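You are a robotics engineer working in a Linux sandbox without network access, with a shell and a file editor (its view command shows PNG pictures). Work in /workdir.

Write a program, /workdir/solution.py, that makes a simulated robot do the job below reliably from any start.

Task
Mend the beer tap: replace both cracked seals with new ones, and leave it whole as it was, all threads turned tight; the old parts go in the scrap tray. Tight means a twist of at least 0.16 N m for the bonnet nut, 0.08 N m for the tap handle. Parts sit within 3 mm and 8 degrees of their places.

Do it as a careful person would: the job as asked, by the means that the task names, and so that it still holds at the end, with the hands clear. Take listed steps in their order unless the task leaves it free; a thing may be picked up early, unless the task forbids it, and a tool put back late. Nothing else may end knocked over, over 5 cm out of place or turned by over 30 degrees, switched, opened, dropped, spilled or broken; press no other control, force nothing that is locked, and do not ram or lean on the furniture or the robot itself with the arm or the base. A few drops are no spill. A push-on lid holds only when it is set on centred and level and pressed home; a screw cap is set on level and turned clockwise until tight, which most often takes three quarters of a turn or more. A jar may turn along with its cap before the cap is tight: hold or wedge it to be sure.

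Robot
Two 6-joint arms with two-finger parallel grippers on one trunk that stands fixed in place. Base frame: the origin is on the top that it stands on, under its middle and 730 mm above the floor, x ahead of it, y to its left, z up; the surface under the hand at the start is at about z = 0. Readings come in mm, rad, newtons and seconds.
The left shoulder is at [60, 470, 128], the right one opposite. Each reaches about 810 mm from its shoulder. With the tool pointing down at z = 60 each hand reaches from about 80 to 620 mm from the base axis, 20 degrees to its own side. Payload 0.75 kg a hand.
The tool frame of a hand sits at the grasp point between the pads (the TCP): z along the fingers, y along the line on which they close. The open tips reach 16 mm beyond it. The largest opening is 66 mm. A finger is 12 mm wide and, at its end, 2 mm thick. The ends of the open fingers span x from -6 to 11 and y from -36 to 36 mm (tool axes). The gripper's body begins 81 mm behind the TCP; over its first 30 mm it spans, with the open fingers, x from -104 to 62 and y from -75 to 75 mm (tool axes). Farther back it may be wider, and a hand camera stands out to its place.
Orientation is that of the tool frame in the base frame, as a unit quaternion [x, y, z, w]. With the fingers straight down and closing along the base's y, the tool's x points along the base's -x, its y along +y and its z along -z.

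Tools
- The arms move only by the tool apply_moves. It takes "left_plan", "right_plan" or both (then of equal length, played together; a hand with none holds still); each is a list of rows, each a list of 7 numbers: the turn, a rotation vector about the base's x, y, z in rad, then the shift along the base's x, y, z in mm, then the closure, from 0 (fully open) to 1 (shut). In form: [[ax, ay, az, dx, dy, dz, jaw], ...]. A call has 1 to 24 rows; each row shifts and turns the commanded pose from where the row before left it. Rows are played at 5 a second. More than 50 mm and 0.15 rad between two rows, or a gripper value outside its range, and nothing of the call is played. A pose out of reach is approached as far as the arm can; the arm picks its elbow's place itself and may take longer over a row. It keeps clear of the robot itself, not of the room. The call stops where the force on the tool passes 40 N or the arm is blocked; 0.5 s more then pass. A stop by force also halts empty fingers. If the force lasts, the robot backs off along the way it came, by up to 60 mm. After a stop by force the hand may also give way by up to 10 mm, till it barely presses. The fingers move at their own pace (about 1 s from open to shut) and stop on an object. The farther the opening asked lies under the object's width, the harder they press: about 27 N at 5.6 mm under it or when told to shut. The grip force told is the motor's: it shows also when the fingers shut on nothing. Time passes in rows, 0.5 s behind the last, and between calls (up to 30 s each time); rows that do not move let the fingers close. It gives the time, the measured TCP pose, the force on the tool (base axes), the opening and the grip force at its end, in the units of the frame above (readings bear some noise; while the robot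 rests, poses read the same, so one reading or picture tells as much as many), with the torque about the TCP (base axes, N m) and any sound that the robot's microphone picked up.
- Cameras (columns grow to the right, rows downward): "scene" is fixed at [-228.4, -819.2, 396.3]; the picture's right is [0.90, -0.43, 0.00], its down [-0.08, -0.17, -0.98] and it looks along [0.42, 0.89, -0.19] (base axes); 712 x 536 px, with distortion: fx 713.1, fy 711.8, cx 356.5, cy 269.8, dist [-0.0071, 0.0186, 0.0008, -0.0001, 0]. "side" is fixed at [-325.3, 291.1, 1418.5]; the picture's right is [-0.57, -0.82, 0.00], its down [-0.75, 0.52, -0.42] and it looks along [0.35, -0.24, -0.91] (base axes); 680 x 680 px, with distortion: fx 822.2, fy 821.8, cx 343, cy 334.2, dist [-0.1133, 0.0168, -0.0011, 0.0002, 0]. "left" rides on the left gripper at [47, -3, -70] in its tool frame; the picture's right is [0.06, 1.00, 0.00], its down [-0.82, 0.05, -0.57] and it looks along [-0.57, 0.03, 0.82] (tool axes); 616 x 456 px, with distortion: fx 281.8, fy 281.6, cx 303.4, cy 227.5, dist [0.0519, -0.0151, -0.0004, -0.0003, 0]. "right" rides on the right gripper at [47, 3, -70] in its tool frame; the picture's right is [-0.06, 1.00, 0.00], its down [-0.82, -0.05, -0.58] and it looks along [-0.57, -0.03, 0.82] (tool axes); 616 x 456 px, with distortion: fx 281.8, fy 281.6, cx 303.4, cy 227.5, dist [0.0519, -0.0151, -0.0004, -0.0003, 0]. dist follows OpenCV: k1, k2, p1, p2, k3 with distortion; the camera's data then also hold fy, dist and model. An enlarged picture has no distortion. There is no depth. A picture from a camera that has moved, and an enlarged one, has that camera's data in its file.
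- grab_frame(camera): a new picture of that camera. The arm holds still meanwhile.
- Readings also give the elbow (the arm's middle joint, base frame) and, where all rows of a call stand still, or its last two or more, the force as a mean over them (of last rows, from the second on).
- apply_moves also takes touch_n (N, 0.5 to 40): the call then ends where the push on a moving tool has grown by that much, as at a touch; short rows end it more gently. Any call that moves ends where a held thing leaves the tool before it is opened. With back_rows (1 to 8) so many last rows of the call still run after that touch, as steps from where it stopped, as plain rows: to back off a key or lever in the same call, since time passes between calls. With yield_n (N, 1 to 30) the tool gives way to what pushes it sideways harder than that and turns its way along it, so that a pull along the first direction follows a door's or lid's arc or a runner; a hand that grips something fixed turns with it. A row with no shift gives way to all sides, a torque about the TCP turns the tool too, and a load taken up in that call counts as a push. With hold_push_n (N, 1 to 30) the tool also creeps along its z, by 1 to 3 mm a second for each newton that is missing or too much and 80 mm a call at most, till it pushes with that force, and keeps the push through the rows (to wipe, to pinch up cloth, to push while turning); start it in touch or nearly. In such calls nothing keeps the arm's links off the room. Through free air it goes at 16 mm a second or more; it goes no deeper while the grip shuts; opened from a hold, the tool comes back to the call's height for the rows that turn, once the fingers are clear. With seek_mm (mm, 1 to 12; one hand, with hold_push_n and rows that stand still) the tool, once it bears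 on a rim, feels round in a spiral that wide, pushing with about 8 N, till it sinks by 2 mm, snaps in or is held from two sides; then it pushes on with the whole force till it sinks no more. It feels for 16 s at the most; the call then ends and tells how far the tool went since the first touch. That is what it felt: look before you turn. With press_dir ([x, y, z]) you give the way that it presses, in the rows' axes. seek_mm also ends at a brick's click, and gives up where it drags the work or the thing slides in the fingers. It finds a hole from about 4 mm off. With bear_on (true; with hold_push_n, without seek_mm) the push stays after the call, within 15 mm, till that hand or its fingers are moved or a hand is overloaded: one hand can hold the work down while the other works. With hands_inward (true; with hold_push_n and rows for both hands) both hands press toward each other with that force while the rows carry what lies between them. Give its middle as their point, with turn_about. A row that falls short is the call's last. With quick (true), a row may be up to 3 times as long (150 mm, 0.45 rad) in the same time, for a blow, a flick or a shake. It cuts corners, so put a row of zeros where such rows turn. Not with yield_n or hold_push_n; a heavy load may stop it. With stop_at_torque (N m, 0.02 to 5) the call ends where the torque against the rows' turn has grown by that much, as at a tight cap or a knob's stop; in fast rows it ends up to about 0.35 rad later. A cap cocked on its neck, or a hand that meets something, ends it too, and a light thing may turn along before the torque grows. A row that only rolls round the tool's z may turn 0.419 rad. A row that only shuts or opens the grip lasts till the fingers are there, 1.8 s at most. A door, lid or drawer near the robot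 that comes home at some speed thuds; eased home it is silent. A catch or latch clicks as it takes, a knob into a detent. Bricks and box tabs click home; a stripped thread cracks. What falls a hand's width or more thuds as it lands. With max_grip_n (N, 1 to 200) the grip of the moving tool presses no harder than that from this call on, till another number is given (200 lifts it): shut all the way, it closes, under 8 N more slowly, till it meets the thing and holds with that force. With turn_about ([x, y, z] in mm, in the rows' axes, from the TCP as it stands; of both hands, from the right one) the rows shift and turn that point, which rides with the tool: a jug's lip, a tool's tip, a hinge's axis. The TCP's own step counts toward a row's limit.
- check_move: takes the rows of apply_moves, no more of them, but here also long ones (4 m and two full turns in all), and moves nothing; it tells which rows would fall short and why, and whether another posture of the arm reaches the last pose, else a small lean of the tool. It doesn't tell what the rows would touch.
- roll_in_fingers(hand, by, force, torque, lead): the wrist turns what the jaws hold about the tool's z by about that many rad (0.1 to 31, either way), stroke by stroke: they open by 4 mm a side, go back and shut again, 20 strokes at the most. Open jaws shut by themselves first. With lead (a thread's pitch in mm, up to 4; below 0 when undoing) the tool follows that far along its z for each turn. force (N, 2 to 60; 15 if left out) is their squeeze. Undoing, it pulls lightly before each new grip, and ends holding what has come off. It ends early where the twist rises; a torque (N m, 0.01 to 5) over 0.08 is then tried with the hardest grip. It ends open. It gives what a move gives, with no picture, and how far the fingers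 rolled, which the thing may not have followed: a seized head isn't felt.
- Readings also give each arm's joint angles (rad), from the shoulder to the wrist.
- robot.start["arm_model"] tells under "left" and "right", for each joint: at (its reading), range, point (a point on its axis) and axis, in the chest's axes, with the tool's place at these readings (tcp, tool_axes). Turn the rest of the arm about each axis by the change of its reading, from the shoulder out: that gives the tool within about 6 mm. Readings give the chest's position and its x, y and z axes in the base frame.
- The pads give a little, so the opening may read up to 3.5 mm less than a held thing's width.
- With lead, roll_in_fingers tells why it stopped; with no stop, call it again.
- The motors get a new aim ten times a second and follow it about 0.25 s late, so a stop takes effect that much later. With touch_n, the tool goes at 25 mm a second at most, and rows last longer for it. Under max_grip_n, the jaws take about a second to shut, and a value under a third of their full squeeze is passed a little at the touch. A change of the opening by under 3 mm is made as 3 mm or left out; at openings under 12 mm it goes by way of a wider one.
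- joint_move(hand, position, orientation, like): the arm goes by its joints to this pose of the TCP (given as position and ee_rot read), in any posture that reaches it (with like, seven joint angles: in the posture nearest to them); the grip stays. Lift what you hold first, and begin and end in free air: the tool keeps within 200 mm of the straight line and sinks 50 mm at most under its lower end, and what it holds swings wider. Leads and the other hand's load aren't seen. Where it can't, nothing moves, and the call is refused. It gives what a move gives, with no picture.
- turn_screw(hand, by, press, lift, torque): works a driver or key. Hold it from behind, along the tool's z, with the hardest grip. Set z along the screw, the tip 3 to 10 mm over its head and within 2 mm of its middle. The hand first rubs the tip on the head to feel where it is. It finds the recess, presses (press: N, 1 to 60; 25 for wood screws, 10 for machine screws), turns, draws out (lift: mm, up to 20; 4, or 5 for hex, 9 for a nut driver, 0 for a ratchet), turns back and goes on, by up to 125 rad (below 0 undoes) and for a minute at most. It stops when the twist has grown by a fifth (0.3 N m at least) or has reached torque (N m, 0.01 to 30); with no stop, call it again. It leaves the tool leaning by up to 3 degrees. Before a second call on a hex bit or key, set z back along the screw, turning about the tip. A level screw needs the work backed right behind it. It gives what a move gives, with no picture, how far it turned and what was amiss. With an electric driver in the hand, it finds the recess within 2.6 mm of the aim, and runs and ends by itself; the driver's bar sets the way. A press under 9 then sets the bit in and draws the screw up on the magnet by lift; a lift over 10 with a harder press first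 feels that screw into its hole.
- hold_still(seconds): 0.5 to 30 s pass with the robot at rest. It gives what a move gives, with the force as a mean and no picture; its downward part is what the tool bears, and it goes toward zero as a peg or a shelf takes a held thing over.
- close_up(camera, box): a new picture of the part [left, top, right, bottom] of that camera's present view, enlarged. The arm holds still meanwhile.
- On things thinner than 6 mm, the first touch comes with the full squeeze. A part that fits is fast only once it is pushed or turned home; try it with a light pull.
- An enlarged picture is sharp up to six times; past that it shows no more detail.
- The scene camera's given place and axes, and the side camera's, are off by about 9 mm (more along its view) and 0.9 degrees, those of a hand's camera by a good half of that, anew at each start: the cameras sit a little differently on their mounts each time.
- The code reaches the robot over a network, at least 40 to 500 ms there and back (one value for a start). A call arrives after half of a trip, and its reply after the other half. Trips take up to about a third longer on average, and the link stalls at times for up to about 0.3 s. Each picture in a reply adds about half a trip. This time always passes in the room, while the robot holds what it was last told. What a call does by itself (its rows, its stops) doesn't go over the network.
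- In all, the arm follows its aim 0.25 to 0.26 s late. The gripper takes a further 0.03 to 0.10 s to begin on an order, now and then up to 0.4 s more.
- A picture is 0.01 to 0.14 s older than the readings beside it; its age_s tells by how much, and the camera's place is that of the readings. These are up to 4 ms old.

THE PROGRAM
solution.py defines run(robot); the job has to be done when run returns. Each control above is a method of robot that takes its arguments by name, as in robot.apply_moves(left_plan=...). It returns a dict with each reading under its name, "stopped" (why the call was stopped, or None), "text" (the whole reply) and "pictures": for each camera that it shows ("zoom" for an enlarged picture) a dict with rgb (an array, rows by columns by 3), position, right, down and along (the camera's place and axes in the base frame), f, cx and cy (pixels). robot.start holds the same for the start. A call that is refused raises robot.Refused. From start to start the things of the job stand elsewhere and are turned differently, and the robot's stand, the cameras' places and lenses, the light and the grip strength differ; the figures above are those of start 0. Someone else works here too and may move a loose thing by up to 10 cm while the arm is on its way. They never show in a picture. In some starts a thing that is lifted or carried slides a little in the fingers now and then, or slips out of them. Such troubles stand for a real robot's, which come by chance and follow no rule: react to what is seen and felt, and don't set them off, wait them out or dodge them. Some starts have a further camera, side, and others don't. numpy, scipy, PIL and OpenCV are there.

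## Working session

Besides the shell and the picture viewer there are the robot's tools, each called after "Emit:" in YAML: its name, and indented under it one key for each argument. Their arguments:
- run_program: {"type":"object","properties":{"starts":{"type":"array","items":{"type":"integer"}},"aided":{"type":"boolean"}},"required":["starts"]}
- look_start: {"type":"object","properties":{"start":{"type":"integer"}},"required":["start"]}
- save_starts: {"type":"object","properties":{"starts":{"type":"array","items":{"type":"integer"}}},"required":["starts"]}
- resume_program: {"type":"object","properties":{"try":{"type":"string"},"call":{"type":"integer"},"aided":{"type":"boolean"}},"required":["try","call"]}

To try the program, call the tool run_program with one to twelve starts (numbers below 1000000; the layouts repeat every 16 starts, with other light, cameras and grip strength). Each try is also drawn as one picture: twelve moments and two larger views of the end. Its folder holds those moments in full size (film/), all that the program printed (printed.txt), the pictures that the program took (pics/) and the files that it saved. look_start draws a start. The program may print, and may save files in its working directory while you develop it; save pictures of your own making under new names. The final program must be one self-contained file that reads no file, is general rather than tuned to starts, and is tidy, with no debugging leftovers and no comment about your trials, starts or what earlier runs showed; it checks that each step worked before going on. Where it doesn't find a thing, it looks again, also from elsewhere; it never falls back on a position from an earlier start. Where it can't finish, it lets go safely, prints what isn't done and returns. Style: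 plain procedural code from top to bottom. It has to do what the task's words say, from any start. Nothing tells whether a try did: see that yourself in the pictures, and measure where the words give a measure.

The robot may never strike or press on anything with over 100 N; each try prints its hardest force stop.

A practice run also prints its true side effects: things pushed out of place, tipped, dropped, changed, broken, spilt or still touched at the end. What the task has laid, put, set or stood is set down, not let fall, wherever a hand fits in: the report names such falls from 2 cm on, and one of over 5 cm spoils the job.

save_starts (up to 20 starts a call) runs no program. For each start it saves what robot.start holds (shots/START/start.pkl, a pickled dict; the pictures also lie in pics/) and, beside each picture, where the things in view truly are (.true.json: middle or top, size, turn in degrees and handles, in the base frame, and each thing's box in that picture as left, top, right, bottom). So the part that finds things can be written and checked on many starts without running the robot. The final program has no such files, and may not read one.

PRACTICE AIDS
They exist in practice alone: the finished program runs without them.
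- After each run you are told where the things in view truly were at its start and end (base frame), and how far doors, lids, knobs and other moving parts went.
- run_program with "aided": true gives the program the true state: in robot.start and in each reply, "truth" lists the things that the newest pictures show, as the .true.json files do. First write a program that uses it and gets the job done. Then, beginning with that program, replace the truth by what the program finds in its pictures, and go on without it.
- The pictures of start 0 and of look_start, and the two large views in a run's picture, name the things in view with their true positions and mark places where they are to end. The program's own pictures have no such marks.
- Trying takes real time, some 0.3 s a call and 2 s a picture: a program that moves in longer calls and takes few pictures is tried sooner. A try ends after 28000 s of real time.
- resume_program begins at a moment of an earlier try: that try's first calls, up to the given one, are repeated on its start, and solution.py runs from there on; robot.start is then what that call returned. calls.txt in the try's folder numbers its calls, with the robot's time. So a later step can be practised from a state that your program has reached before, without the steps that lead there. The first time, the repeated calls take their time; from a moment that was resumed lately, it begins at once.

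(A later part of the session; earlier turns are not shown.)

```bash
cd /workdir; cat src/e_see.py
```

```text
# ---------------------------------------------------------------- seeing
TABLE_COLOUR = np.array([165, 135, 95])


def cover(view, points, margin, hidden=1):
    """Mark the part of a view that these points span as hidden, or as not hidden."""
    hull = cv2.convexHull(pixels(view, points).astype(np.int32))
    cv2.fillConvexPoly(view.hidden, hull, hidden)
    cv2.polylines(view.hidden, [hull], True, hidden, int(2 * margin * view.f / 100) + 1)


def cover_fingers(view, hand):
    for side in (-1, 1):
        cover(view, carry(true_pose(hand), finger_points(hand.gap, side)), 0.5)


def table_colour(rgb):
    """The commonest warm hue in the part of a hand's picture that its fingers leave free."""
    colours = cv2.GaussianBlur(rgb, (0, 0), 2)[:len(rgb) // 3:3, ::3].reshape(-1, 3) + 1.0
    hues = np.log(colours[:, :2] / colours[:, 2:])
    hue = np.median(hues[(hues[:, 0] > 0.25) & (hues[:, 0] < 1.1) & (colours[:, 0] > 50)], 0)
    return np.median(colours[norm(hues - hue) < 0.15], 0)


def take_view(job, hand, points=None, margin=12):
    """A picture from a hand's camera, enlarged around some points. Its channels are brightness, warmth and redness."""
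    take_readings(job, job.robot.hold_still(seconds=0.5))
    middle, half = hand.size / 2, hand.size / 2
    if points is not None:
        uv = pixels(SimpleNamespace(pose=true_pose(hand) @ hand.mount, f=hand.f, centre=hand.centre), points)
        low, high = np.clip(uv.min(0) - margin, 0, hand.size), np.clip(uv.max(0) + margin, 0, hand.size)
        half = half * np.clip(np.max((high - low) / hand.size), 0.2, 1)
        middle = np.clip((low + high) / 2, half, hand.size - half)
    pic = job.robot.close_up(camera=hand.name, box=[int(v) for v in (*(middle - half), *(middle + half))])["pictures"]["zoom"]
    return as_view(hand, pic)


def as_view(hand, pic):
    if hand.mount is None:
        u, _, vt = np.linalg.svd(np.column_stack([pic["right"], pic["down"], pic["along"]]))
        hand.mount = inv(hand.read) @ frame(pic["position"], u @ vt)
        hand.gains = TABLE_COLOUR / table_colour(pic["rgb"])
    r, g, b = cv2.split(cv2.GaussianBlur((pic["rgb"] * hand.gains).astype(np.float32), (0, 0), 0.8))
    view = SimpleNamespace(pose=true_pose(hand) @ hand.mount, f=pic["f"], centre=np.array([pic["cx"], pic["cy"]]),
                           channels=cv2.merge([(r + g + b) / 280, 2 * (r - b) / (r + b + 30), 2 * (r - g) / (r + g + 30)]),
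                           hidden=np.zeros(r.shape, np.uint8), hand=hand, read=hand.read)
    cover_fingers(view, hand)
    view.rgb = np.clip(pic["rgb"] * hand.gains, 0, 255).astype(np.uint8)  # DEV
    return view


def calibrate_camera(job, hand):
    """Find how the camera truly sits on its hand, from the open fingers in its picture."""
    view, tool = take_view(job, hand), true_pose(hand)
    view.hidden[:] = 0
    edges = finger_edges(hand.gap)
    T, share, _ = fit_edges(view, slide_edges(view, tool, edges, 11), edges, tool, [0.008] * 3 + [5] * 3, hand.mount[:3, 3],
                            (25, 16, 10, 6, 4, 2, 1.5, 1.5))
    if share > 0.6:
        hand.mount = inv(T) @ view.pose
    return share


def is_placed(thing):
    return thing.pose is not NOWHERE


def outline_points(thing):
    return carry(thing.pose, np.vstack([corners(box) for box in thing.bounds]))


def shaded(view, things):
    """The same view with these things hidden."""
    view = SimpleNamespace(**{**vars(view), "hidden": view.hidden.copy()})
    for thing in filter(is_placed, things):
        for box in thing.bounds:
            cover(view, carry(thing.pose, corners(box)), 1.5)
    return view


def assembly(pose, parts):
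    """The tap as one thing with these parts in their seats."""
    tap = make_tap(pose)
    return make("tap", pose, tap.lathes + [(part.lathes[0][0], frame(part.seat * Z)) for part in parts], tap.blocks, tap.lines)


def fit_thing(view, thing, others, spread, pivot, slide, squash=1.0):
    """Fit a thing, squashed along its y, to a view from where it is thought to be. Returns its pose, and the share and number of edges found."""
    view.call = thing, [Thing(**vars(o)) for o in others], spread, pivot, slide, squash  # DEV
    moved, shape = Thing(**vars(thing)), np.where(np.arange(10) == 1, squash, 1)
    edges = seen_edges(view, moved, others) * shape
    if len(edges) < 15:
        return thing.pose, 0.0, 0
    start = slide_edges(view, thing.pose, edges, slide)
    moved.pose = fit_edges(view, start, edges, thing.pose, spread, pivot, (20, 12, 8, 5)[slide < 10:])[0]
    far = fit_edges(view, moved.pose, seen_edges(view, moved, others) * shape, thing.pose, spread, pivot, (5, 3, 2, 1.5))
    near = fit_edges(view, thing.pose, edges, thing.pose, spread, pivot, (5, 3, 2, 1.5)) if far[1] < 0.7 else far
    return max(far, near, key=lambda fit: fit[1])


def correct_by_tap(job, view, loose=1.0):
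    """Learn from the tap in a view where that camera, and so its hand, truly is. Tells whether the tap was seen."""
    tcp = (inv(job.tap.pose) @ view.pose @ inv(view.hand.mount))[:3, 3]
    T, share, count = fit_thing(view, assembly(job.tap.pose, job.fitted), [part for part in job.parts if part not in job.fitted],
                                loose * np.array([0.015] * 3 + [3] * 3), tcp, 8 * loose)
    keep(view, "tap %.2f %d" % (share, count), assembly(job.tap.pose, job.fitted), T, [p.name for p in job.fitted])  # DEV
    note("   tap", view.hand.name, round(share, 2), count, carry(job.tap.pose @ inv(T), carry(job.tap.pose, tcp)) - carry(job.tap.pose, tcp), np.degrees(rotvec(job.tap.pose[:3, :3] @ T[:3, :3].T)))  # DEV
    if share < (0.6 if count > 130 else 0.7) or count < 60:
        return False
    adopt(view, job.tap.pose @ inv(T) @ view.pose)
    return True


def sight_tap(job, hand):
    """Correct a hand's pose by the tap, if its camera has enough of the tap before it."""
    tap = assembly(job.tap.pose, job.fitted)
    blind = SimpleNamespace(pose=true_pose(hand) @ hand.mount, f=hand.f, centre=hand.centre, hidden=np.zeros(hand.size[::-1], np.uint8))
    cover_fingers(blind, hand)
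    points = carry(tap.pose, seen_edges(blind, tap)[:, :3])
    points = points[in_view(blind, pixels(blind, points))]
    if len(points) < 100:
        return False
    view = take_view(job, hand, points)
    return correct_by_tap(job, view) or correct_by_tap(job, view, 3)


def fit_part(job, view, part, start, spread, squash=1.0):
    """Fit a part that lies within about spread of the pose start. Returns its pose and the share of its edges that were found."""
    others = [job.tap] + [other for other in job.parts if other is not part]
    T, share, count = fit_thing(view, Thing(**{**vars(part), "pose": start}), others, spread, part.hold * Z, 2.5 * max(spread), squash)
    return T, share * (count >= 20)


def play_of(tilt, shift):
    return [tilt, tilt, 0.001, shift, shift, shift]


def sight_part(job, hand, part, spread):
    """Take a close look at a part where it is thought to be, and correct its pose. Tells whether it is there."""
    view = take_view(job, hand, outline_points(part), 8 + 6 * max(spread))
    T, share = fit_part(job, view, part, part.pose, spread)
    keep(view, "%s %.2f" % (part.name, share), part, T)  # DEV
    note("   part", part.name, round(share, 2), T[:3, 3] - part.pose[:3, 3], np.degrees(turn_between(part.pose[:3, 2], T[:3, 2])))  # DEV
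    if share < part.least_share:
        return False
    part.pose = T
    return True


def sight_askew(job, hand, part):
    """Tell whether a part is on the tap, straight or askew to any side, and correct its pose."""
    seat = raised(job.tap.pose, part.seat)
    view = take_view(job, hand, carry(seat, corners(part.bounds[0])), 24)
    starts = [seat] + [seat @ on_table(0, 0, yaw) @ part.askew for yaw in np.arange(8) * np.pi / 4]
    fits = [fit_part(job, view, part, start, play_of(0.02, 1)) for start in starts]
    part.pose, share = max(fits, key=lambda fit: fit[1] + 0.3 * tilt_of(fit[0]))
    fit_part(job, view, part, part.pose, play_of(0.01, 0.2)); keep(view, "askew %.2f" % share, part, part.pose)  # DEV
    note("   askew", part.name, np.array([f[1] for f in fits]) * 100, part.pose[:3, 3] - seat[:3, 3], np.degrees(tilt_of(part.pose)))  # DEV
    return share > part.least_share


def clasp(hand, part):
    """Note that the hand now holds this part. The pads have drawn it into the plane between them."""
    P = inv(true_pose(hand)) @ part.pose
    R = rot(turn_between(P[:3, 2], P[:3, 2] * [1, 0, 1])) @ P[:3, :3]
    hand.held, hand.grip = part, inv(frame(carry(P, part.hold * Z) * [1, 0, 1], R) @ frame(-part.hold * Z))


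def likely_holds(view, part, pose):
    """The poses, slid and swivelled in the xz plane of this one, at which a part's edges best match a view."""
    shifts = np.array(list(product(range(-9, 10), [0], range(-12, 13))))
    hold, found = frame(part.hold * Z), []
    for swivel in np.arange(-12, 13) * 0.05:
        T = pose @ hold @ frame(R=rot(swivel * Y)) @ inv(hold)
        edges = carry_edges(T, seen_edges(view, Thing(**{**vars(part), "pose": T})))
        uv = pixels(view, edges[:, :3] + (shifts @ T[:3, :3].T)[:, None])
        scores = edge_scores(view, uv, place_edges(view, edges)[1], edges[:, 9], view.f / 250) - 0.003 * norm(shifts)
        found.append((scores.max(), T @ frame(shifts[scores.argmax()])))
    return [T for _, T in sorted(found, key=lambda match: -match[0])[:6]]


def fit_held(job, view, part, pose):
    squashes = (0.88, 0.84, 0.92, 0.96, 1) if part.soft else (1,)
    fits = [fit_part(job, view, part, pose, [0.015, 0.05, 0.001, 3, 0.6, 3], squash) for squash in squashes]
    if max(share for _, share in fits) < 0.8:
        fits += [fit_part(job, view, part, start, [0.015, 0.04, 0.001, 1.2, 0.6, 1.2], squash)
                 for start in likely_holds(view, part, pose) for squash in squashes]
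    T, share = max(fits, key=lambda fit: fit[1])  # DEV
    fit_part(job, view, part, T, play_of(0.01, 0.2), squashes[int(np.argmax([f[1] for f in fits])) % len(squashes)]); keep(view, "held %.2f" % share, part, T); view.n = len(fits)  # DEV
    return max(fits, key=lambda fit: fit[1])


def sight_held(job, hand):
    """Correct how the held part sits in the fingers, which let it slide and swivel only along their faces. Tells whether it was seen."""
    part = hand.held
    view = take_view(job, hand, outline_points(part), 30)
    if part is job.lever:
        cover(view, carry(true_pose(hand), corners(np.array([[-8, -3.3, -22], [6, 3.3, 0]]))), 0, 0)
    spin = frame(R=rot(np.arctan2(-hand.grip[0, 1], hand.grip[1, 1]) * Z))
    T, share = fit_held(job, view, part, part.pose @ spin)
    if share > 0.55:
        part.pose = T @ inv(spin)
        hand.grip = inv(part.pose) @ true_pose(hand)
    note("   in hand", round(share, 2), view.n, inv(hand.grip)[:3, 3], np.degrees(turn_between(-Z, inv(hand.grip)[:3, 2])))  # DEV
    return share > 0.55


def surface_at(job, point):
    """The height of what a loose part would rest on here: the table, the tap's plate, the block or the tray's floor."""
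    heights = [top for thing, top in ((job.tap, 8), (job.block, 15), (job.tray, 4))
               if box_distance(thing.blocks[0], carry(inv(thing.pose), [*point[:2], 0.1]) * [1, 1, 0]) <= 0 and is_placed(thing)]
    return max(heights, default=0)


def middle_of(part):
    return carry(part.pose, part.bounds[0].mean(0))


def lowest_point(part, pose):
    """The point of a turned part that lies lowest; of a level one, the middle of its underside."""
    axis = pose[:3, 2]
    downhill = unit(axis * axis[2] - Z) * (abs(axis[2]) < 0.99)
    return min((pose[:3, 3] + z * axis + r * downhill for r, z, _, _ in part.lathes[0][0]), key=lambda point: point[2])


def rest(job, hand, part):
    """Put a loose part, just seen, on what bears it. What it seemed to be above or below is an error of the hand's readings."""
    axis = part.pose[:3, 2]
    if abs(axis[2]) > 0.99:
        part.pose = frame(part.pose[:3, 3], rot(turn_between(axis, Z * np.sign(axis[2]))) @ part.pose[:3, :3])
    lowest = lowest_point(part, part.pose)
    rise = np.clip(min(surface_at(job, lowest) - lowest[2], -lowest[2], key=abs), -8, 8)
    part.pose, hand.shift = raised(part.pose, rise), hand.shift + rise * Z


def resting_poses(job, part, view, uv):
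    """The ways in which a part may lie with its middle at a pixel of a view."""
    for tilt in part.tilts:
        for yaw in np.radians(np.arange(0, 360, 30)) if 0 < tilt < np.pi else [0]:
            T = frame(R=rot(yaw * Z) @ rot(tilt * Y)) @ frame(-part.bounds[0].mean(0))
            lowest = lowest_point(part, T)
            height = surface_at(job, on_plane(view, uv, -lowest[2]) + lowest) - lowest[2]
            yield frame(on_plane(view, uv, height)) @ T


def sight_loose(job, hand, part):
    """Find a loose part near where it is thought to be, however it lies. Tells whether it is there."""
    view = take_view(job, hand, middle_of(part) + 1.4 * (outline_points(part) - middle_of(part)), 50)
    T, share = fit_part(job, view, part, part.pose, play_of(0.1, 4))
    shares = [share]  # DEV
    if share < 0.8:
        spots = [spot for spot in spots_of(job, [view], part) if norm(spot - middle_of(part)) < 60]
        starts = resting_poses(job, part, view, pixels(view, min(spots, key=lambda spot: norm(spot - middle_of(part))))) if spots else []
        fits = [fit_part(job, view, part, start, play_of(0.2, 4)) for start in starts]
        shares += [f[1] for f in fits]  # DEV
        T, share = max([(T, share)] + fits, key=lambda fit: fit[1] - 0.03 * tilt_of(fit[0]))
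    fit_part(job, view, part, T, play_of(0.01, 0.2)); keep(view, "loose %.2f" % share, part, T)  # DEV
    note("   loose", part.name, round(share, 2), T[:3, 3], round(np.degrees(tilt_of(T))), "".join(str(min(int(10 * s), 9)) for s in shares))  # DEV
    if share < 0.5:
        return False
    part.pose = T
    rest(job, hand, part)
    return True


# ---------------------------------------------------------------- the table from above
CELL = 2.5
TABLE = np.stack(np.meshgrid(np.arange(-120, 560, CELL), np.arange(-480, 480, CELL), [0], indexing="ij"), -1)[:, :, 0]


def from_above(view, height):
    """A view's channels on a level plane, their change along x and y, and where that plane is seen."""
    points = TABLE + height * Z
    uv = pixels(view, points)
    seen = in_view(view, uv, 1) & (carry(inv(view.pose), points)[..., 2] > 30)
    flat = cv2.GaussianBlur(sample(view.channels, uv), (0, 0), 0.8)
    return flat, 4 * np.array(np.gradient(flat, axis=(0, 1))), cv2.erode(seen.astype(np.uint8), np.ones((5, 5))) > 0


def find_outline(views, edges, yaws):
    """The place and turn on the table at which a level outline of straight edges fits the views best, and how well."""
    maps = [from_above(view, edges[0, 2]) for view in views]
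    slope = sum(change * seen[..., None] for _, change, seen in maps) / np.maximum(sum(seen for _, _, seen in maps), 1)[..., None]
    size = int(norm(edges[:, :2]).max() / CELL) + 2
    best = (frame(), -1.0)
    for yaw in yaws:
        turned, score = carry_edges(on_table(0, 0, yaw), edges), 0
        for out in np.unique(turned[:, 6:], axis=0):
            kernel = np.zeros((2 * size + 1,) * 2, np.float32)
            cells = np.round(turned[np.all(turned[:, 6:] == out, 1), :2] / CELL).astype(int) + size
            np.add.at(kernel, tuple(cells.T), 1 / len(edges))
            evidence = np.clip(response(out[0] * slope[0] + out[1] * slope[1], out[3]) / 0.25, -0.3, 1)
            score = score + cv2.filter2D(evidence.astype(np.float32), -1, kernel, borderType=cv2.BORDER_CONSTANT)
        if score.max() > best[1]:
            best = on_table(*TABLE.reshape(-1, 3)[score.argmax(), :2], yaw), score.max()
    return best


def find_tap(job, views):
    """Find the tap in views that were taken before anything was known, and correct their poses by it. Tells whether it was found."""
    sightings = []
    for view in views:
        plate, score = find_outline([view], rectangle(-60, 60, 60, 6, GREY, CELL), np.radians(np.arange(0, 90, 5)))
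        if score > 0.35:
            fits = [fit_thing(view, assembly(plate @ on_table(0, 0, yaw) @ frame(-25 * X), job.fitted), [], [0.06] * 3 + [15] * 3, 25 * X, 10)
                    for yaw in np.arange(4) * np.pi / 2]
            T, share, count = max(fits, key=lambda fit: fit[1] * fit[2])
            view.q = share, count, score, [round(f[1], 2) for f in fits]  # DEV
            if share > 0.75 and count > 100 and tilt_of(T) < 0.15:
                sightings.append((count, view, inv(T) @ view.pose))
    if not sightings:
        return False
    best = max(sightings, key=lambda sighting: sighting[0])
    sightings = [s for s in sightings if abs(heading(s[1].pose @ inv(s[2]) @ best[2] @ inv(best[1].pose))) < 0.3]
    marks = [[0, 0, 0], [40, 0, 0], [0, 40, 0]]
    seen = np.vstack([carry(camera @ inv(view.hand.mount), marks) for _, view, camera in sightings]) @ [1, 1j, 0]
    read = np.vstack([carry(view.read, marks) for _, view, _ in sightings]) @ [1, 1j, 0]
    yaw = np.angle(np.vdot(seen - seen.mean(), read - read.mean()))
    place = read.mean() - np.exp(1j * yaw) * seen.mean()
    job.tap = make_tap(on_table(place.real, place.imag, yaw))
    for _, view, camera in sorted(sightings, key=lambda sighting: sighting[0]):
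        adopt(view, job.tap.pose @ camera)
    return True


def adopt(view, camera):
    """Take this as the true pose of the view's camera, and learn from it how its hand's readings err."""
    tool = camera @ inv(view.hand.mount)
    view.pose, view.hand.shift, view.hand.twist = camera, tool[:3, 3] - view.read[:3, 3], tool[:3, :3] @ view.read[:3, :3].T


def find_tray(views):
    pose, score = find_outline(views, rectangle(-65, 65, 50, 24, RED, CELL), np.radians(np.arange(0, 180, 5)))
    return pose if score > 0.45 else None


def on_plane(view, uv, height):
    ray = view.pose[:3, :3] @ [*((uv - view.centre) / view.f), 1]
    return view.pose[:3, 3] + ray * (height - view.pose[2, 3]) / min(ray[2], -0.05)


def spots_of(job, views, part):
    """Places on the table where something of a part's colour shows that is no other known thing, the largest first."""
    known = [other for other in job.parts if other is not part and other.looks == part.looks]
    known += [job.leaflet] + [job.tap, job.block, job.tray, job.robot_body] * (part.looks == SHINY) + [job.robot_body] * (part.looks == DARK)
    spots = []
    for view in views:
        brightness, warmth, redness = cv2.split(view.channels)
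        like = {RED: (redness > 0.55) & (redness > 0.7 * warmth), DARK: (brightness < 0.45) & (warmth < 0.15),
                SHINY: (brightness > 0.3) & (warmth < 0.3)}[part.looks] & (shaded(view, known).hidden == 0)
        _, _, stats, centres = cv2.connectedComponentsWithStats(cv2.morphologyEx(like.astype(np.uint8), cv2.MORPH_CLOSE, np.ones((5, 5))))
        for area, uv in zip(stats[1:, cv2.CC_STAT_AREA], centres[1:]):
            point = on_plane(view, uv, 8)
            area = area * (carry(inv(view.pose), point)[2] / view.f) ** 2
            if 40 < area < 3000 and np.all((point > TABLE[0, 0])[:2] & (point < TABLE[-1, -1])[:2]):
                spots.append((area, point))
    places = []
    for _, point in sorted(spots, key=lambda spot: -spot[0]):
        if all(norm(point - place) > 23 for place in places):
            places.append(point)
    return places


def bare_table(views):
    """For each cell of the table, how far around it bare table has been seen."""
    bare = np.zeros(TABLE.shape[:2], bool)
    for view in views:
        flat, change, seen = from_above(view, 0)
        bare |= seen & (np.abs(flat[..., 1] - 0.5) < 0.25) & (flat[..., 0] > 0.45) & (norm(norm(change).T).T < 0.22)
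    return CELL * cv2.distanceTransform(bare.astype(np.uint8), cv2.DIST_L2, 5)


def map_table(job, views):
    """Place the leaflet, the tray and the block, and note where the table is bare."""
    clear = [shaded(view, [job.tap] + job.parts) for view in views]
    edge, score = find_outline(clear, line((0, -210, 2), (0, 210, 2), -X, GREY, 168), np.radians(np.arange(-45, 46, 1.5)))
    job.dbg = [score]  # DEV
    if score > 0.3:
        job.leaflet.pose = edge @ frame(R=rot(0.63 * Y))
    tray = find_tray([shaded(view, [job.leaflet]) for view in views])
    if tray is not None:
        job.tray.pose = tray
    clear = [shaded(view, [job.leaflet, job.tray, job.robot_body]) for view in clear]
    block, score = find_outline(clear, rectangle(-60, 60, 32.5, 15, ANY, CELL), np.radians(np.arange(0, 180, 5)))
    job.dbg += [score]  # DEV
    if score > 0.3:
        job.block.pose = block
    job.bare = bare_table(clear)
```

```bash
cd /workdir; sed -n 1,330p src/g_job.py
```

```text
# ---------------------------------------------------------------- looking for things
SWEEPS = (0, -1.3, 1.3)


def seat_of(job, part):
    return raised(job.tap.pose, part.seat)


def note_fitted(job, part, fitted):
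    job.fitted = [other for other in job.fitted if other is not part] + [part] * fitted


def is_seated(job, part):
    return part in job.fitted and norm(middle_of(part) - carry(seat_of(job, part), part.bounds[0].mean(0))) < 3 and tilt_of(part.pose) < 0.12


def is_scrapped(job, part):
    return box_distance(job.tray.blocks[0], carry(inv(job.tray.pose), middle_of(part) * [1, 1, 0])) <= 0 and middle_of(part)[2] < 25


def look_at(job, hand, part):
    """Correct the hand's pose by the tap, then the part's. Tells whether the part is about where it is thought to be."""
    sight_tap(job, hand)
    if part not in job.fitted:
        return sight_loose(job, hand, part)
    return sight_part(job, hand, part, play_of(0.06, 2)) if part.askew is None else sight_askew(job, hand, part)


def inspect(job, part):
    """Go and look at a part with a free hand; at one on the tap, if need be, with both. Tells whether it is there."""
    point, fitted = carry(part.pose, part.hold * Z), part in job.fitted
    for hand in sorted(free_hands(job), key=lambda hand: norm(hand.shoulder - point)):
        pose = lookout(job, hand, point, [], [0]) if fitted else lookout(job, hand, point, [job.tap] + job.fitted)
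        if pose is not None:
            open_jaws(job, hand, WIDEST)
            travel(job, hand, pose)
            seen = look_at(job, hand, part)
            if seen or not fitted:
                return seen
    return False


def sweep(job, yaw):
    """Views of the whole table from high above it."""
    views = []
    for hand in job.hands:
        for x in (50, 140, 230, 320):
            travel(job, hand, tool_pose([x, hand.side * 170, 335], hand.side * yaw))
            if hand.mount is None:
                calibrate_camera(job, hand)
            views.append(take_view(job, hand))
    return views


def steady(job, views):
    """Correct the poses of views by the tap, where they show it."""
    for view in views:
        view.pose = frame(view.read[:3, 3] + view.hand.shift, view.hand.twist @ view.read[:3, :3]) @ view.hand.mount
        if not correct_by_tap(job, view, 1.5):
            correct_by_tap(job, view, 4)
    return views


def try_spots(job, part, views):
    """Inspect the places where views show something like a loose part. Tells whether it was found."""
    for spot in spots_of(job, views, part)[:4]:
        note("   spot", spot)  # DEV
        part.pose = frame(spot * [1, 1, 0])
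        if inspect(job, part):
            return True
    part.pose = NOWHERE
    return False


def find(job, part):
    """Look for a part where it was last, on the tap or off it, and then all over the table."""
    note("FIND", part.name)  # DEV
    last = middle_of(part)
    if is_placed(part):
        if norm(last[:2] - job.tap.pose[:2, 3]) < 25:
            note_fitted(job, part, True)
            part.pose = seat_of(job, part)
            if inspect(job, part):
                return
        note_fitted(job, part, False)
        part.pose = frame([*last[:2], surface_at(job, last)])
        if inspect(job, part):
            return
    part.pose = NOWHERE
    for yaw in SWEEPS:
        views = steady(job, sweep(job, yaw))
        map_table(job, views)
        if try_spots(job, part, views):
            return
    raise Trouble(f"the {part.name} can't be found")


def find_tray_again(job, hand):
    """Look down on the tray; if it isn't there any more, look all over the table."""
    for yaw in (None, *SWEEPS):
        if yaw is not None:
            map_table(job, steady(job, sweep(job, yaw)))
        pose = lookout(job, hand, job.tray.pose[:3, 3] + 90 * Z, []) if is_placed(job.tray) else None
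        if pose is not None:
            travel(job, hand, pose)
            view = take_view(job, hand)
            seen = find_tray([view])
            note("   tray", seen is not None and seen[:3, 3] - job.tray.pose[:3, 3]); keep(view, "tray", job.tray, seen)  # DEV
            if seen is not None:
                job.tray.pose = seen
                return
    raise Trouble("the scrap tray can't be found")


def survey(job, _):
    """Find the tap, what stands around it, and both new seals."""
    for yaw in SWEEPS:
        views = sweep(job, yaw)
        if find_tap(job, views):
            break
    else:
        raise Trouble("the tap can't be found")
    for part in job.fitted:
        part.pose = seat_of(job, part)
    map_table(job, steady(job, views))
    for seal in job.new:
        if not try_spots(job, seal, views):
            find(job, seal)
    note("SURVEY", job.tap.pose[:3, 3], np.degrees(heading(job.tap.pose)), [s.pose[:2, 3].round() for s in job.new])  # DEV


# ---------------------------------------------------------------- taking and placing
def approach(job, hand, part, gap, plan):
    """Bring the open fingers just over a part, by sight. plan() gives the tool's pose in the part's frame, and its cost. Returns where that is."""
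    open_jaws(job, hand, max(gap, 50))
    for _ in range(4):
        grip, cost = plan()
        if np.isinf(cost):
            raise Trouble(f"the {hand.name} hand can't get at the {part.name}")
        rise = max(outline_points(part)[:, 2].max() + 30 - (part.pose @ grip)[2, 3], 35)
        note("   grip", cost, np.degrees(np.r_[lean_and_yaw(hand, part.pose @ grip)]))  # DEV
        travel(job, hand, raised(part.pose @ grip, rise))
        before = part.pose
        if not look_at(job, hand, part):
            raise Trouble(f"the {part.name} isn't where it was")
        if norm(part.pose[:3, 3] - before[:3, 3]) < 6 and norm(part.pose[:3, 2] - before[:3, 2]) < 0.12:
            part.pose = frame(part.pose[:3, 3], rot(turn_between(before[:3, 2], part.pose[:3, 2])) @ before[:3, :3])
            break
    else:
        raise Trouble(f"the {part.name} can't be made out")
    open_jaws(job, hand, gap)
    steer(job, hand, [raised(part.pose @ grip, rise)], 15)
    settle(job, hand, raised(part.pose @ grip, 10), part.pad[2], 2)
    if part in job.fitted:
        sight_tap(job, hand)
    sight_part(job, hand, part, play_of(0.02, 1.5))
    return part.pose @ grip


def take(job, hand, part, goals, leans):
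    """Grip a part so that it can be brought to one of the goals."""
    note("TAKE", hand.name, part.name)  # DEV
    settle(job, hand, approach(job, hand, part, opening_for(part), lambda: best_grip(job, hand, part, goals, leans)), part.pad[2])
    if part in job.old + job.new:
        pinch(job, hand, part)
    else:
        shut_jaws(job, hand, part.squeeze)
    note("   gap", hand.gap)  # DEV
    if not part.width - 6.5 < hand.gap < part.width + 2:
        raise Trouble(f"the fingers missed the {part.name}")
    clasp(hand, part)


def hook_out(job, ring):
    """Get a ring out of a place that is too narrow to grip it in: dip one fingertip in its bore, and draw it along by closing the hand."""
    hand = min(free_hands(job), key=lambda hand: best_hook(job, hand, ring)[1])
    note("HOOK", hand.name)  # DEV
    start = approach(job, hand, ring, WIDEST, lambda: best_hook(job, hand, ring))
    lower(job, hand, start, ring.pad[2], 10, 0, np.inf)
    open_jaws(job, hand, 12)
    ring.pose = frame(DRAW * unit((start[:3, 3] - middle_of(ring)) @ start[:3, 1] * start[:3, 1])) @ ring.pose
    open_jaws(job, hand, 17)
    steer(job, hand, [raised(start, 50)], 10)
    open_jaws(job, hand, WIDEST)
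    if not look_at(job, hand, ring):
        raise Trouble(f"the {ring.name} hasn't followed the finger")


def check_held(job, hand):
    """Make sure that the held part is still in the fingers. Tells whether it was seen there, not just felt."""
    part = hand.held
    if hand.gap > part.width - 7:
        if sight_held(job, hand):
            return True
        if squeeze_felt(job, hand) > 0.8:
            return False
    hand.held = None
    raise Trouble(f"the {part.name} isn't in the fingers")


def lift(job, hand):
    """Lift the held part clear of where it sat."""
    part = hand.held
    height = hand.read[2, 3]
    if steer(job, hand, [raised(true_pose(hand), rise_for(job, part, part.pose) + SLACK)], 10) and hand.read[2, 3] < height + 15:
        raise Trouble(f"the {part.name} doesn't come free")
    note_fitted(job, part, False)
    check_held(job, hand)


def let_go(job, hand, part):
    open_jaws(job, hand, part.width + 12)
    here = true_pose(hand)
    steer(job, hand, [raised(here, max(outline_points(part)[:, 2].max() + 30 - here[2, 3], 25) + SLACK)], 15)


def bring_over(job, hand, goal):
    """Carry the held part over its goal, and look at it and at the tap. Tells whether both were seen."""
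    for _ in range(3):
        above = raised(goal, rise_for(job, hand.held, goal)) @ hand.grip
        travel(job, hand, above)
        settle(job, hand, above, within=2.5)
        grip, seen = hand.grip, check_held(job, hand)
        if np.isinf(pose_costs(job, hand, hand.held, [goal @ hand.grip], 20, hand.held.width + 12)[0]):
            raise Trouble(f"the {hand.held.name} sits badly in the fingers")
        if norm(rotvec(grip[:3, :3].T @ hand.grip[:3, :3])) < 0.08:
            return sight_tap(job, hand) and seen
    return False


def foot_in(hand):
    """How far along the tool's z the lowest end of the held part lies."""
    return carry(inv(hand.grip), hand.held.bounds[0][0, 2] * Z)[2]


def lower(job, hand, target, tip, height, force, slack):
    """Line the tool up at a height over a pose, and lower it till it bears with force or, without one, is there.

    Where it catches more than slack above that pose, it is moved round in a small circle or two. Tells whether it got down.
    """
    settle(job, hand, raised(target, height), tip, 0.5 if height > 8 else 1.5)
    free, catches = hand.push, []
    while height > -18:
        above, load = true_pose(hand)[2, 3] - target[2, 3], hand.push - free
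        note("   down", height, carry(true_pose(hand), tip * Z) - carry(target, tip * Z), load)  # DEV
        if above < slack and (load > (force or 4) or not force and above < 0.7):
            return True
        if above < slack or load < 3:
            height -= 3 if above > 5 else 1.5
            steer(job, hand, [raised(target, height)], 4)
            continue
        catches.append(above)
        radius = 1 + sum(abs(catch - above) < 2 for catch in catches)
        if radius > 3:
            break
        steer(job, hand, [frame([radius * np.cos(a), radius * np.sin(a), height]) @ target for a in np.arange(14) * 0.5] + [raised(target, height)])
    return False


def line_up(job, hand, goal):
    if not bring_over(job, hand, goal):
        raise Trouble(f"the {hand.held.name} can't be lined up with the tap")


def insert(job, hand, goal, height, force):
    """Bring the held part down on the tap from a height over its goal. If it catches, it is lifted and tried a little to one side."""
    for aside in ((0, 0), (0.7, 0), (-0.7, 0), (0, 1), (0, -1), (1.4, 0), (-1.4, 0)):
        if lower(job, hand, frame(job.tap.pose[:3, :2] @ aside) @ goal @ hand.grip, foot_in(hand), height, force, 4.5):
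            return
        lift(job, hand)
        line_up(job, hand, goal)
    raise Trouble(f"the {hand.held.name} doesn't go down into its place")


def set_down(job, hand, goals):
    """Stand the held part on the table or in the tray. A seal, or a part gripped very low, is let go just above it."""
    part = hand.held
    tips = carry(hand.grip, np.vstack([finger_points(opening_for(part), side) for side in (-1, 1)]))
    drop = max(4 - tips[:, 2].min(), 3 * (part in job.old + job.new))
    goal = best_goal(job, hand, (raised(goal, drop) for goal in goals))
    note("SET DOWN", hand.name, hand.held.name, goal[:3, 3], drop)  # DEV
    bring_over(job, hand, goal)
    lower(job, hand, goal @ hand.grip, foot_in(hand), 8, 0 if drop else 4, np.inf)
    part.pose = frame([*part.pose[:2, 3], goal[2, 3] - drop], goal[:3, :3])
    let_go(job, hand, part)
    if not look_at(job, hand, part):
        raise Trouble(f"the {part.name} isn't where it was put")


def put_aside(job, hand):
    set_down(job, hand, islice(free_spots(job, hand.held, [hand], job.tap.pose[:3, 3] + hand.side * 60 * Y), 60))


def free_hands(job):
    return [hand for hand in job.hands if not hand.held]


def best_hand(job, hands, part, goals, leans):
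    """Which of these hands can best bring a part to one of its goals, and at what cost."""
    return min(((hand, best_grip(job, hand, part, goals, leans)[1] + 0.3 * hand.side) for hand in hands), key=lambda choice: choice[1])


def make_ready(job, hands, part, goals, leans):
    """See to it that one of these hands can bring a part to one of its goals. Returns that hand.

    If need be, the part is first hooked out of a narrow place, stood up, or moved to where both hands reach it.
    """
    for attempt in range(5):
        hand, cost = best_hand(job, hands, part, goals, leans)
        note("   ready?", hand.name, cost)  # DEV
        if cost < 22 + 10 * attempt or part in job.fitted and cost < np.inf:
            return hand
        spots = list(islice(free_spots(job, part, hands[-1:] + free_hands(job), (job.tap.pose[:3, 3] + part.pose[:3, 3]) / 2), 8))
        ways = LEANS if tilt_of(part.pose) < 0.9 else STEEP
        helper, cost = best_hand(job, free_hands(job), part, spots[:1], ways)
        if cost > 22 + 10 * attempt and part in job.old + job.new and part not in job.fitted and tilt_of(part.pose) < 0.9:
            hook_out(job, part)
        else:
            take(job, helper, part, spots[:1], ways)
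            lift(job, helper)
            set_down(job, helper, spots)
    raise Trouble(f"there is no way to get at the {part.name}")


def fetch(job, hands, part, goals, leans):
    """Pick a part up with the hand that can best bring it to one of its goals. Returns that hand."""
    hand = make_ready(job, hands, part, goals, leans)
    take(job, hand, part, goals, leans)
    lift(job, hand)
    return hand
```

```bash
cd /workdir; sed -n 331,630p src/g_job.py; cat harness.py devlog.py
```

```text
# ---------------------------------------------------------------- threads
STROKE, STROKE_RISE = 5.6, 1.2


def roll(job, hand, angle, step=0.4, **options):
    """Turn the tool about its own axis, clockwise from above if angle is positive."""
    n = int(abs(angle) / step) + 1
    return play(job, hand, [hand.aim @ frame(R=rot(angle * (i + 1) / n * Z)) for i in range(n)], **options)


def roll_to(job, hand, wrist, **options):
    return roll(job, hand, wrist - joints_for(hand, hand.aim)[5], **options)


def regrip(job, hand, part, wrist, height):
    """Let go of a part that stands about this high on its thread, roll the wrist back and grip it again."""
    open_jaws(job, hand, part.width + 10)
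    part.pose = raised(seat_of(job, part), np.clip(height, 0, part.thread))
    roll_to(job, hand, wrist)
    sunk = part.pose[2, 3] + part.hold - true_pose(hand)[2, 3]
    if abs(sunk) > 2:
        play(job, hand, [raised(hand.aim, 15), raised(hand.aim, 15), raised(hand.aim, 0.7 * sunk)])
    note("   regrip", sunk, part.pose[2, 3] + part.hold - true_pose(hand)[2, 3], true_pose(hand)[:2, 3] - part.pose[:2, 3])  # DEV
    shut_jaws(job, hand, part.squeeze)
    clasp(hand, part)


def comes_off(job, hand):
    """Pull at the held part. If its thread holds, the hand goes back."""
    aim, height = hand.aim, hand.read[2, 3]
    for pull in (8, 10, 12, 15, 18, 21, 25):
        stopped = play(job, hand, [raised(aim, pull)] * 3)
        note("   pull", pull, hand.read[2, 3] - height, hand.push, hand.gap)  # DEV
        if hand.read[2, 3] - height > 7:
            return True
        if stopped or hand.push < -15:
            break
    play(job, hand, [aim] * 2)
    return False


def turn_tight(job, hand, part):
    """One clockwise stroke. Tells whether the part came to the end of its thread and has borne well over the twist asked."""
    if not roll_to(job, hand, STROKE / 2 - 0.2, step=0.3, stop_at_torque=part.tight):
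        return False
    twists = []
    for _ in range(6):
        roll(job, hand, 0.06)
        twists.append(hand.moment)
    note("   twists", np.array(twists) * 100)  # DEV
    return np.median(twists[-3:]) > part.tight + 0.15


def ease_back(job, hand):
    """Tightening the handle has sprung the lever past the end of its play: turn both back to the middle of it."""
    start, back = hand.read, 0.045 + 0.42 * np.clip(hand.moment, 0.2, 0.55)
    for _ in range(14):
        roll(job, hand, -0.04)
        note("   ease", back, rotvec(hand.read[:3, :3] @ start[:3, :3].T)[2], hand.moment)  # DEV
        if rotvec(hand.read[:3, :3] @ start[:3, :3].T)[2] > back:
            break


# ---------------------------------------------------------------- the steps
def unscrew(job, part):
    if part not in job.fitted:
        return
    hand, _ = best_hand(job, job.hands, part, [], UPRIGHT)
    take(job, hand, part, [], UPRIGHT)
    for stroke in range(12):
        if comes_off(job, hand):
            break
        regrip(job, hand, part, STROKE / 2, stroke * STROKE_RISE)
        roll_to(job, hand, -STROKE / 2, **({"stop_at_torque": 0.45} if stroke else {}))
    else:
        raise Trouble(f"the {part.name} doesn't come off")
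    roll_to(job, hand, joints_for(hand, hand.aim)[0])
    lift(job, hand)
    put_aside(job, hand)


def scrap(job, seal):
    hand = job.hands[1]
    if is_scrapped(job, seal):
        return
    find_tray_again(job, hand)
    fetch(job, [hand], seal, tray_spots(job)[:5], LEANS)
    set_down(job, hand, tray_spots(job))
    if not is_scrapped(job, seal):
        raise Trouble(f"the {seal.name} isn't in the tray")


def lay_ready(job, seal):
    """The left hand is to hold the lever, so the right one has to reach the seal that goes under it."""
    left, right = job.hands
    other, seat = job.new[1], [seat_of(job, seal)]
    costs = [best_grip(job, right, spare, seat, LEANS)[1] for spare in job.new]
    note("   right costs", costs)  # DEV
    if min(costs) > 22:
        costs = [100 + best_grip(job, left, spare, [], LEANS)[1] for spare in job.new]
    if costs[1] < costs[0]:
        seal.pose, other.pose = other.pose, seal.pose
    make_ready(job, [right], seal, seat, LEANS)


def draw_lever(job, lever):
    left = job.hands[0]
    if lever in job.fitted:
        take(job, left, lever, [], LEANS)
        lift(job, left)
    park(job, left)


def leave_in_seat(job, hand, part):
    """Let go of a part on the tap and look at it."""
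    part.pose = seat_of(job, part)
    note_fitted(job, part, True)
    let_go(job, hand, part)
    if not look_at(job, hand, part):
        raise Trouble(f"the {part.name} isn't on the tap")


def put_seal_on(job, seal, height):
    hand = fetch(job, free_hands(job), seal, [seat_of(job, seal)], LEANS)
    goal = best_goal(job, hand, [seat_of(job, seal)])
    line_up(job, hand, goal)
    insert(job, hand, goal, height, 0)
    leave_in_seat(job, hand, seal)


def centre_seal(job, hand, seal):
    """Close the fingers lightly round the neck's axis, crosswise to how they stand, so that a perched seal drops round the spigot."""
    poses = [seat_of(job, seal) @ grip_on(seal, spin, 0) for spin in SPINS]
    crosswise = np.array([abs(T[:3, 1] @ true_pose(hand)[:3, 1]) for T in poses])
    pose = poses[np.argmin(pose_costs(job, hand, seal, poses, 0) + 20 * crosswise)]
    note("CENTRE", np.degrees(lean_and_yaw(hand, pose)[1]))  # DEV
    open_jaws(job, hand, opening_for(seal))
    travel(job, hand, raised(pose, 20))
    settle(job, hand, raised(pose, 10), seal.pad[2], 2)
    sight_tap(job, hand)
    settle(job, hand, pose, seal.pad[2], 0.8)
    open_jaws(job, hand, seal.width - 1)
    leave_in_seat(job, hand, seal)


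def fit_lower_seal(job, seal):
    if seal not in job.fitted:
        put_seal_on(job, seal, 9)
    for _ in range(4):
        centre_seal(job, free_hands(job)[-1], seal)
        if is_seated(job, seal):
            return
    raise Trouble(f"the {seal.name} doesn't drop into its seat")


def fit_upper_seal(job, seal):
    if not is_seated(job, seal):
        put_seal_on(job, seal, 44)
    if not is_seated(job, seal):
        raise Trouble(f"the {seal.name} isn't in its seat")


def fit_lever(job, lever):
    goal, seal = seat_of(job, lever), job.new[0]
    if not is_seated(job, lever):
        hand = next((hand for hand in job.hands if hand.held is lever), None) or fetch(job, job.hands, lever, [goal], LEANS)
        line_up(job, hand, goal)
        if not sight_askew(job, hand, seal):
            find(job, seal)
            fit_lower_seal(job, seal)
            line_up(job, hand, goal)
        seal.pose = seat_of(job, seal)
        insert(job, hand, goal, 31, 3)
        leave_in_seat(job, hand, lever)
    if not is_seated(job, lever):
        raise Trouble("the lever isn't in its seat")


def screw_on(job, part):
    goal = raised(seat_of(job, part), part.thread)
    if part in job.fitted:
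        hand, _ = best_hand(job, job.hands, part, [], UPRIGHT)
        take(job, hand, part, [], UPRIGHT)
        regrip(job, hand, part, -STROKE / 2, part.thread)
    else:
        hand = fetch(job, job.hands, part, [goal], UPRIGHT)
        goal = goal @ frame(R=rot((joints_for(hand, as_read(hand, goal @ hand.grip))[5] + STROKE / 2) * Z))
        line_up(job, hand, goal)
        insert(job, hand, goal, 34 if part is job.nut else 11, 5)
    for stroke in range(10):
        if turn_tight(job, hand, part):
            break
        if stroke == 0 and comes_off(job, hand):
            raise Trouble(f"the {part.name} doesn't catch its thread")
        note_fitted(job, part, True)
        regrip(job, hand, part, -STROKE / 2, part.thread - (stroke + 1) * STROKE_RISE)
    else:
        raise Trouble(f"the {part.name} doesn't get tight")
    if part is job.handle:
        ease_back(job, hand)
    leave_in_seat(job, hand, part)
    if not is_seated(job, part):
        raise Trouble(f"the {part.name} isn't in its seat")


# ---------------------------------------------------------------- the job
def begin(robot):
    job = SimpleNamespace(robot=robot, hands=[make_hand(robot, "left", 1), make_hand(robot, "right", -1)], robot_body=make_robot(),
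                          tap=make_tap(NOWHERE), leaflet=make_leaflet(), tray=make_tray(), block=make_block(),
                          handle=make_handle(), nut=make_nut(), lever=make_lever())
    job.old = [make_seal("lower cracked seal", DARK, NECK_TOP, 5.5, 11), make_seal("upper cracked seal", DARK, NECK_TOP + 20, 5, 11)]
    job.new = [make_seal("lower new seal", RED, NECK_TOP, 4.5, 2.15), make_seal("upper new seal", RED, NECK_TOP + 20, 4.5, 2.15)]
    job.fitted = [job.handle, job.nut, job.lever] + job.old
    job.parts = job.fitted + job.new
    take_readings(job, robot.start)
    for hand in job.hands:
        swing_to(job, hand, tool_pose([200, hand.side * 380, 340], 0))
        hand.parked = True
    return job


def steps_of(job):
    return [("find the tap and the new seals", survey, None),
            ("unscrew the tap handle", unscrew, job.handle),
            ("unscrew the bonnet nut", unscrew, job.nut),
            ("scrap the upper cracked seal", scrap, job.old[1]),
            ("lay a new seal ready", lay_ready, job.new[0]),
            ("draw the lever out", draw_lever, job.lever),
            ("scrap the lower cracked seal", scrap, job.old[0]),
            ("fit the lower new seal", fit_lower_seal, job.new[0]),
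            ("put the lever back", fit_lever, job.lever),
            ("fit the upper new seal", fit_upper_seal, job.new[1]),
            ("screw the bonnet nut tight", screw_on, job.nut),
            ("screw the tap handle tight", screw_on, job.handle)]


def back_off(job, hand):
    """Open a hand where it stands, and raise it."""
    open_jaws(job, hand, hand.gap + 12)
    steer(job, hand, [raised(true_pose(hand), np.clip(300 - hand.read[2, 3], 0, 50))], 15)


def recover(job, part):
    """After a mishap, get the hands clear, and find out where the part in work is."""
    for hand in job.hands:
        if hand.held in job.fitted or not hand.held and not hand.parked:
            back_off(job, hand)
        elif part and hand.held is part:
            lift(job, hand)
            if part is not job.lever:
                put_aside(job, hand)
            return
    if part:
        find(job, part)


def persist(job, step, part):
    """Do a step, and after a mishap do it again."""
    for attempt in range(6):
        try:
            if attempt:
                recover(job, part)
            return step(job, part)
        except (Trouble, job.robot.Refused) as trouble:
            note("TROUBLE", trouble)  # DEV
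            print(f"Mishap: {trouble}.")
            last = trouble
    raise last


def give_up(job):
    """Put down what the hands carry, and take them away."""
    for hand in job.hands:
        try:
            if hand.held and hand.held not in job.fitted:
                lift(job, hand)
                put_aside(job, hand)
        except (Trouble, job.robot.Refused) as trouble:
            print(f"Mishap: {trouble}.")
        back_off(job, hand)


def run(robot):
    job = begin(robot)
    to_do = steps_of(job)
    try:
        while to_do:
            persist(job, *to_do[0][1:])
            to_do.pop(0)
        for hand in job.hands:
            park(job, hand)
        print("The tap is mended.")
    except (Trouble, job.robot.Refused) as trouble:
        print(f"Stopped: {trouble}. Not done: {', '.join(name for name, _, _ in to_do) or 'take the hands away'}.")
        give_up(job)
import sys,pickle,traceback,json,os
import dev,devlog,tap
from devlog import note
def run(robot,first=0,last=99,resume=None,extra=None):
    robot=dev.Rec(robot); robot.base=0; devlog.ROBOT[0]=robot; devlog.ON[0]=True
    tap.print=lambda *a: None
    try:
        if resume and '*' in resume:
            import glob,re
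            def far(f):
                j=pickle.load(open(f,'rb'))[0]
                return sum(tap.norm(h.read[:3,3]-robot.start[h.name+'_position']) for h in j.hands)
            f=min(glob.glob(f'/workdir/runs/{resume}/job*.pkl'),key=far); resume=f.split('/')[-2]; n=last-first; first=int(re.findall(r'job(\d+)',f)[0]); last=first+n
            print('resumed',resume,first,round(far(f),1))
        if resume:
            job,robot.base=pickle.load(open(f'/workdir/runs/{resume}/job{first}.pkl','rb')); job.robot=robot; refresh(job)
        else: job=tap.begin(robot)
        steps=tap.steps_of(job)
        for i,(name,step,part) in list(enumerate(steps))[first:last]:
            note('==',i,name); tap.persist(job,step,part); truth(robot)
            job.robot=None; pickle.dump((job,devlog.ncalls()),open(f'job{i+1}.pkl','wb')); job.robot=robot
        if extra: extra(job)
        elif last>len(steps):
            for h in job.hands: tap.park(job,h)
        print('done',devlog.ncalls())
    except Exception as e:
        note(traceback.format_exc()); print(devlog.ncalls(),[l for l in devlog.LINES if ' == ' in l[:9]][-1:],repr(e), '' if isinstance(e,tap.Trouble) else traceback.format_exc()[-600:])
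    finally:
        print(' | '.join(l.replace('TROUBLE the','') for l in devlog.LINES if 'TROUBLE' in l[:14])[:400])
        robot.save(); devlog.flush()
def truth(robot):
    for n,k,r in robot.log[::-1]:
        if r.get('truth') and n=='close_up':
            note('   TRUTH',str([(t['name'][-6:],*map(int,t['centre']),int(t['yaw']),t.get('tilt')) for t in r['truth'] if 'centre' in t and any(x in t['name'] for x in('handle','lever','nut','seal'))]).replace(', ',',').replace("'",'')); return

def refresh(job):
    class R:
        start={'pictures':{h:{'f':1,'cx':1,'cy':1,'rgb':tap.np.zeros((1,1,3))} for h in('left','right')}}
    tr,sw=tap.take_readings,tap.swing_to; tap.take_readings=tap.swing_to=lambda *a:None
    new=tap.begin(R); tap.take_readings,tap.swing_to=tr,sw
    things=lambda j:[j.tap,j.tray,j.block,j.leaflet,j.robot_body]+j.parts
    for a,b in zip(things(job),things(new)):
        vars(a).update({**vars(b),'pose':tap.NOWHERE if a.pose[2,3]<-1000 else a.pose})
    for k,v in vars(new).items(): vars(job).setdefault(k,v)
    for a,b in zip(job.hands,new.hands):
        for k,v in vars(b).items(): vars(a).setdefault(k,v)
import numpy as np, cv2, pickle
LINES=[]; IMS=[]; ROBOT=[None]; ON=[False]
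def fmt(x):
    if isinstance(x,np.ndarray): return '['+' '.join(('%.1f'%v) for v in x.ravel())+']'
    if isinstance(x,float): return '%.2f'%x
    return str(x)
def ncalls(): return ROBOT[0].base+len(ROBOT[0].log)-1 if ROBOT[0] else 0
def note(*a): LINES.append('%d '%ncalls()+' '.join(map(fmt,a)))
def keep(v,label,thing=None,T=None,extra=None):
    if not ON[0]: return
    pickle.dump(dict(rgb=cv2.imencode('.png',v.rgb)[1],hidden=cv2.imencode('.png',v.hidden)[1],f=v.f,centre=v.centre,pose=v.pose,label=label,name=thing.name,prior=thing.pose,T=T,extra=extra,call=getattr(v,'call',None)),open('view_%04d_%d.pkl'%(ncalls(),len(IMS)),'wb'))
    im=v.rgb.copy(); im[v.hidden>0]=im[v.hidden>0]//2+np.array([0,0,40],np.uint8)
    for uv,found in getattr(v,'debug',[])[-1:]:
        for p,f in zip(uv,found): cv2.circle(im,tuple((p*16).astype(int)),24,(0,255,0) if f else (255,0,255),-1,cv2.LINE_AA,4)
    cv2.putText(im,'%d %s'%(ncalls(),label),(5,445),0,.9,(255,255,0),2)
    cv2.imwrite('fit_%04d_%d.jpg'%(ncalls(),len(IMS)),im[...,::-1]); IMS.append(label)
def flush(): open('notes.txt','w').write('\n'.join(LINES)+'\n')
def audit(job,hand):
    if not ON[0] or not hand.held: return
    tr=ROBOT[0].log[-1][2].get('truth'); part=hand.held
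    if not tr or abs(part.pose[:2,3]-job.tap.pose[:2,3]).max()>10: return
    key={'lever':'tap lever'}.get(part.name,part.name.replace('upper ','').replace('lower ',''))
    import tap
    mid=tap.middle_of(part); C=[np.array(t['centre']) for t in tr if t['name']==key and 'centre' in t]
    if not C: return
    c=min(C,key=lambda c:np.linalg.norm(c-mid)); t0=np.round(job.tap.pose[:3,3]/25)*25
    e=(mid-job.tap.pose[:3,3])-(c-t0)
    note('   ERR',part.name,e,'tool',tap.true_pose(hand)[:3,:3].T@e)
```

```bash
cd /workdir; ./nt.sh runs/066_start19 465 900 2>/dev/null | head -80 || true; cat nt.sh; ls runs/066_start19 | grep -v -e view_ -e fit_
```

```text
#!/bin/bash
# nt.sh RUN a b
awk -v a=${2:-0} -v b=${3:-9999} '$1+0>=a && $1+0<=b && $1 ~ /^[0-9]+$/' runs/$1/notes.txt | grep -v "${4:-travel}" | tr -s ' ' | cut -c1-230
calls.txt
film
film.png
job1.pkl
job2.pkl
job3.pkl
job4.pkl
job5.pkl
job6.pkl
job7.pkl
job8.pkl
job9.pkl
log.pkl
notes.txt
pics
printed.txt
solution.py
```

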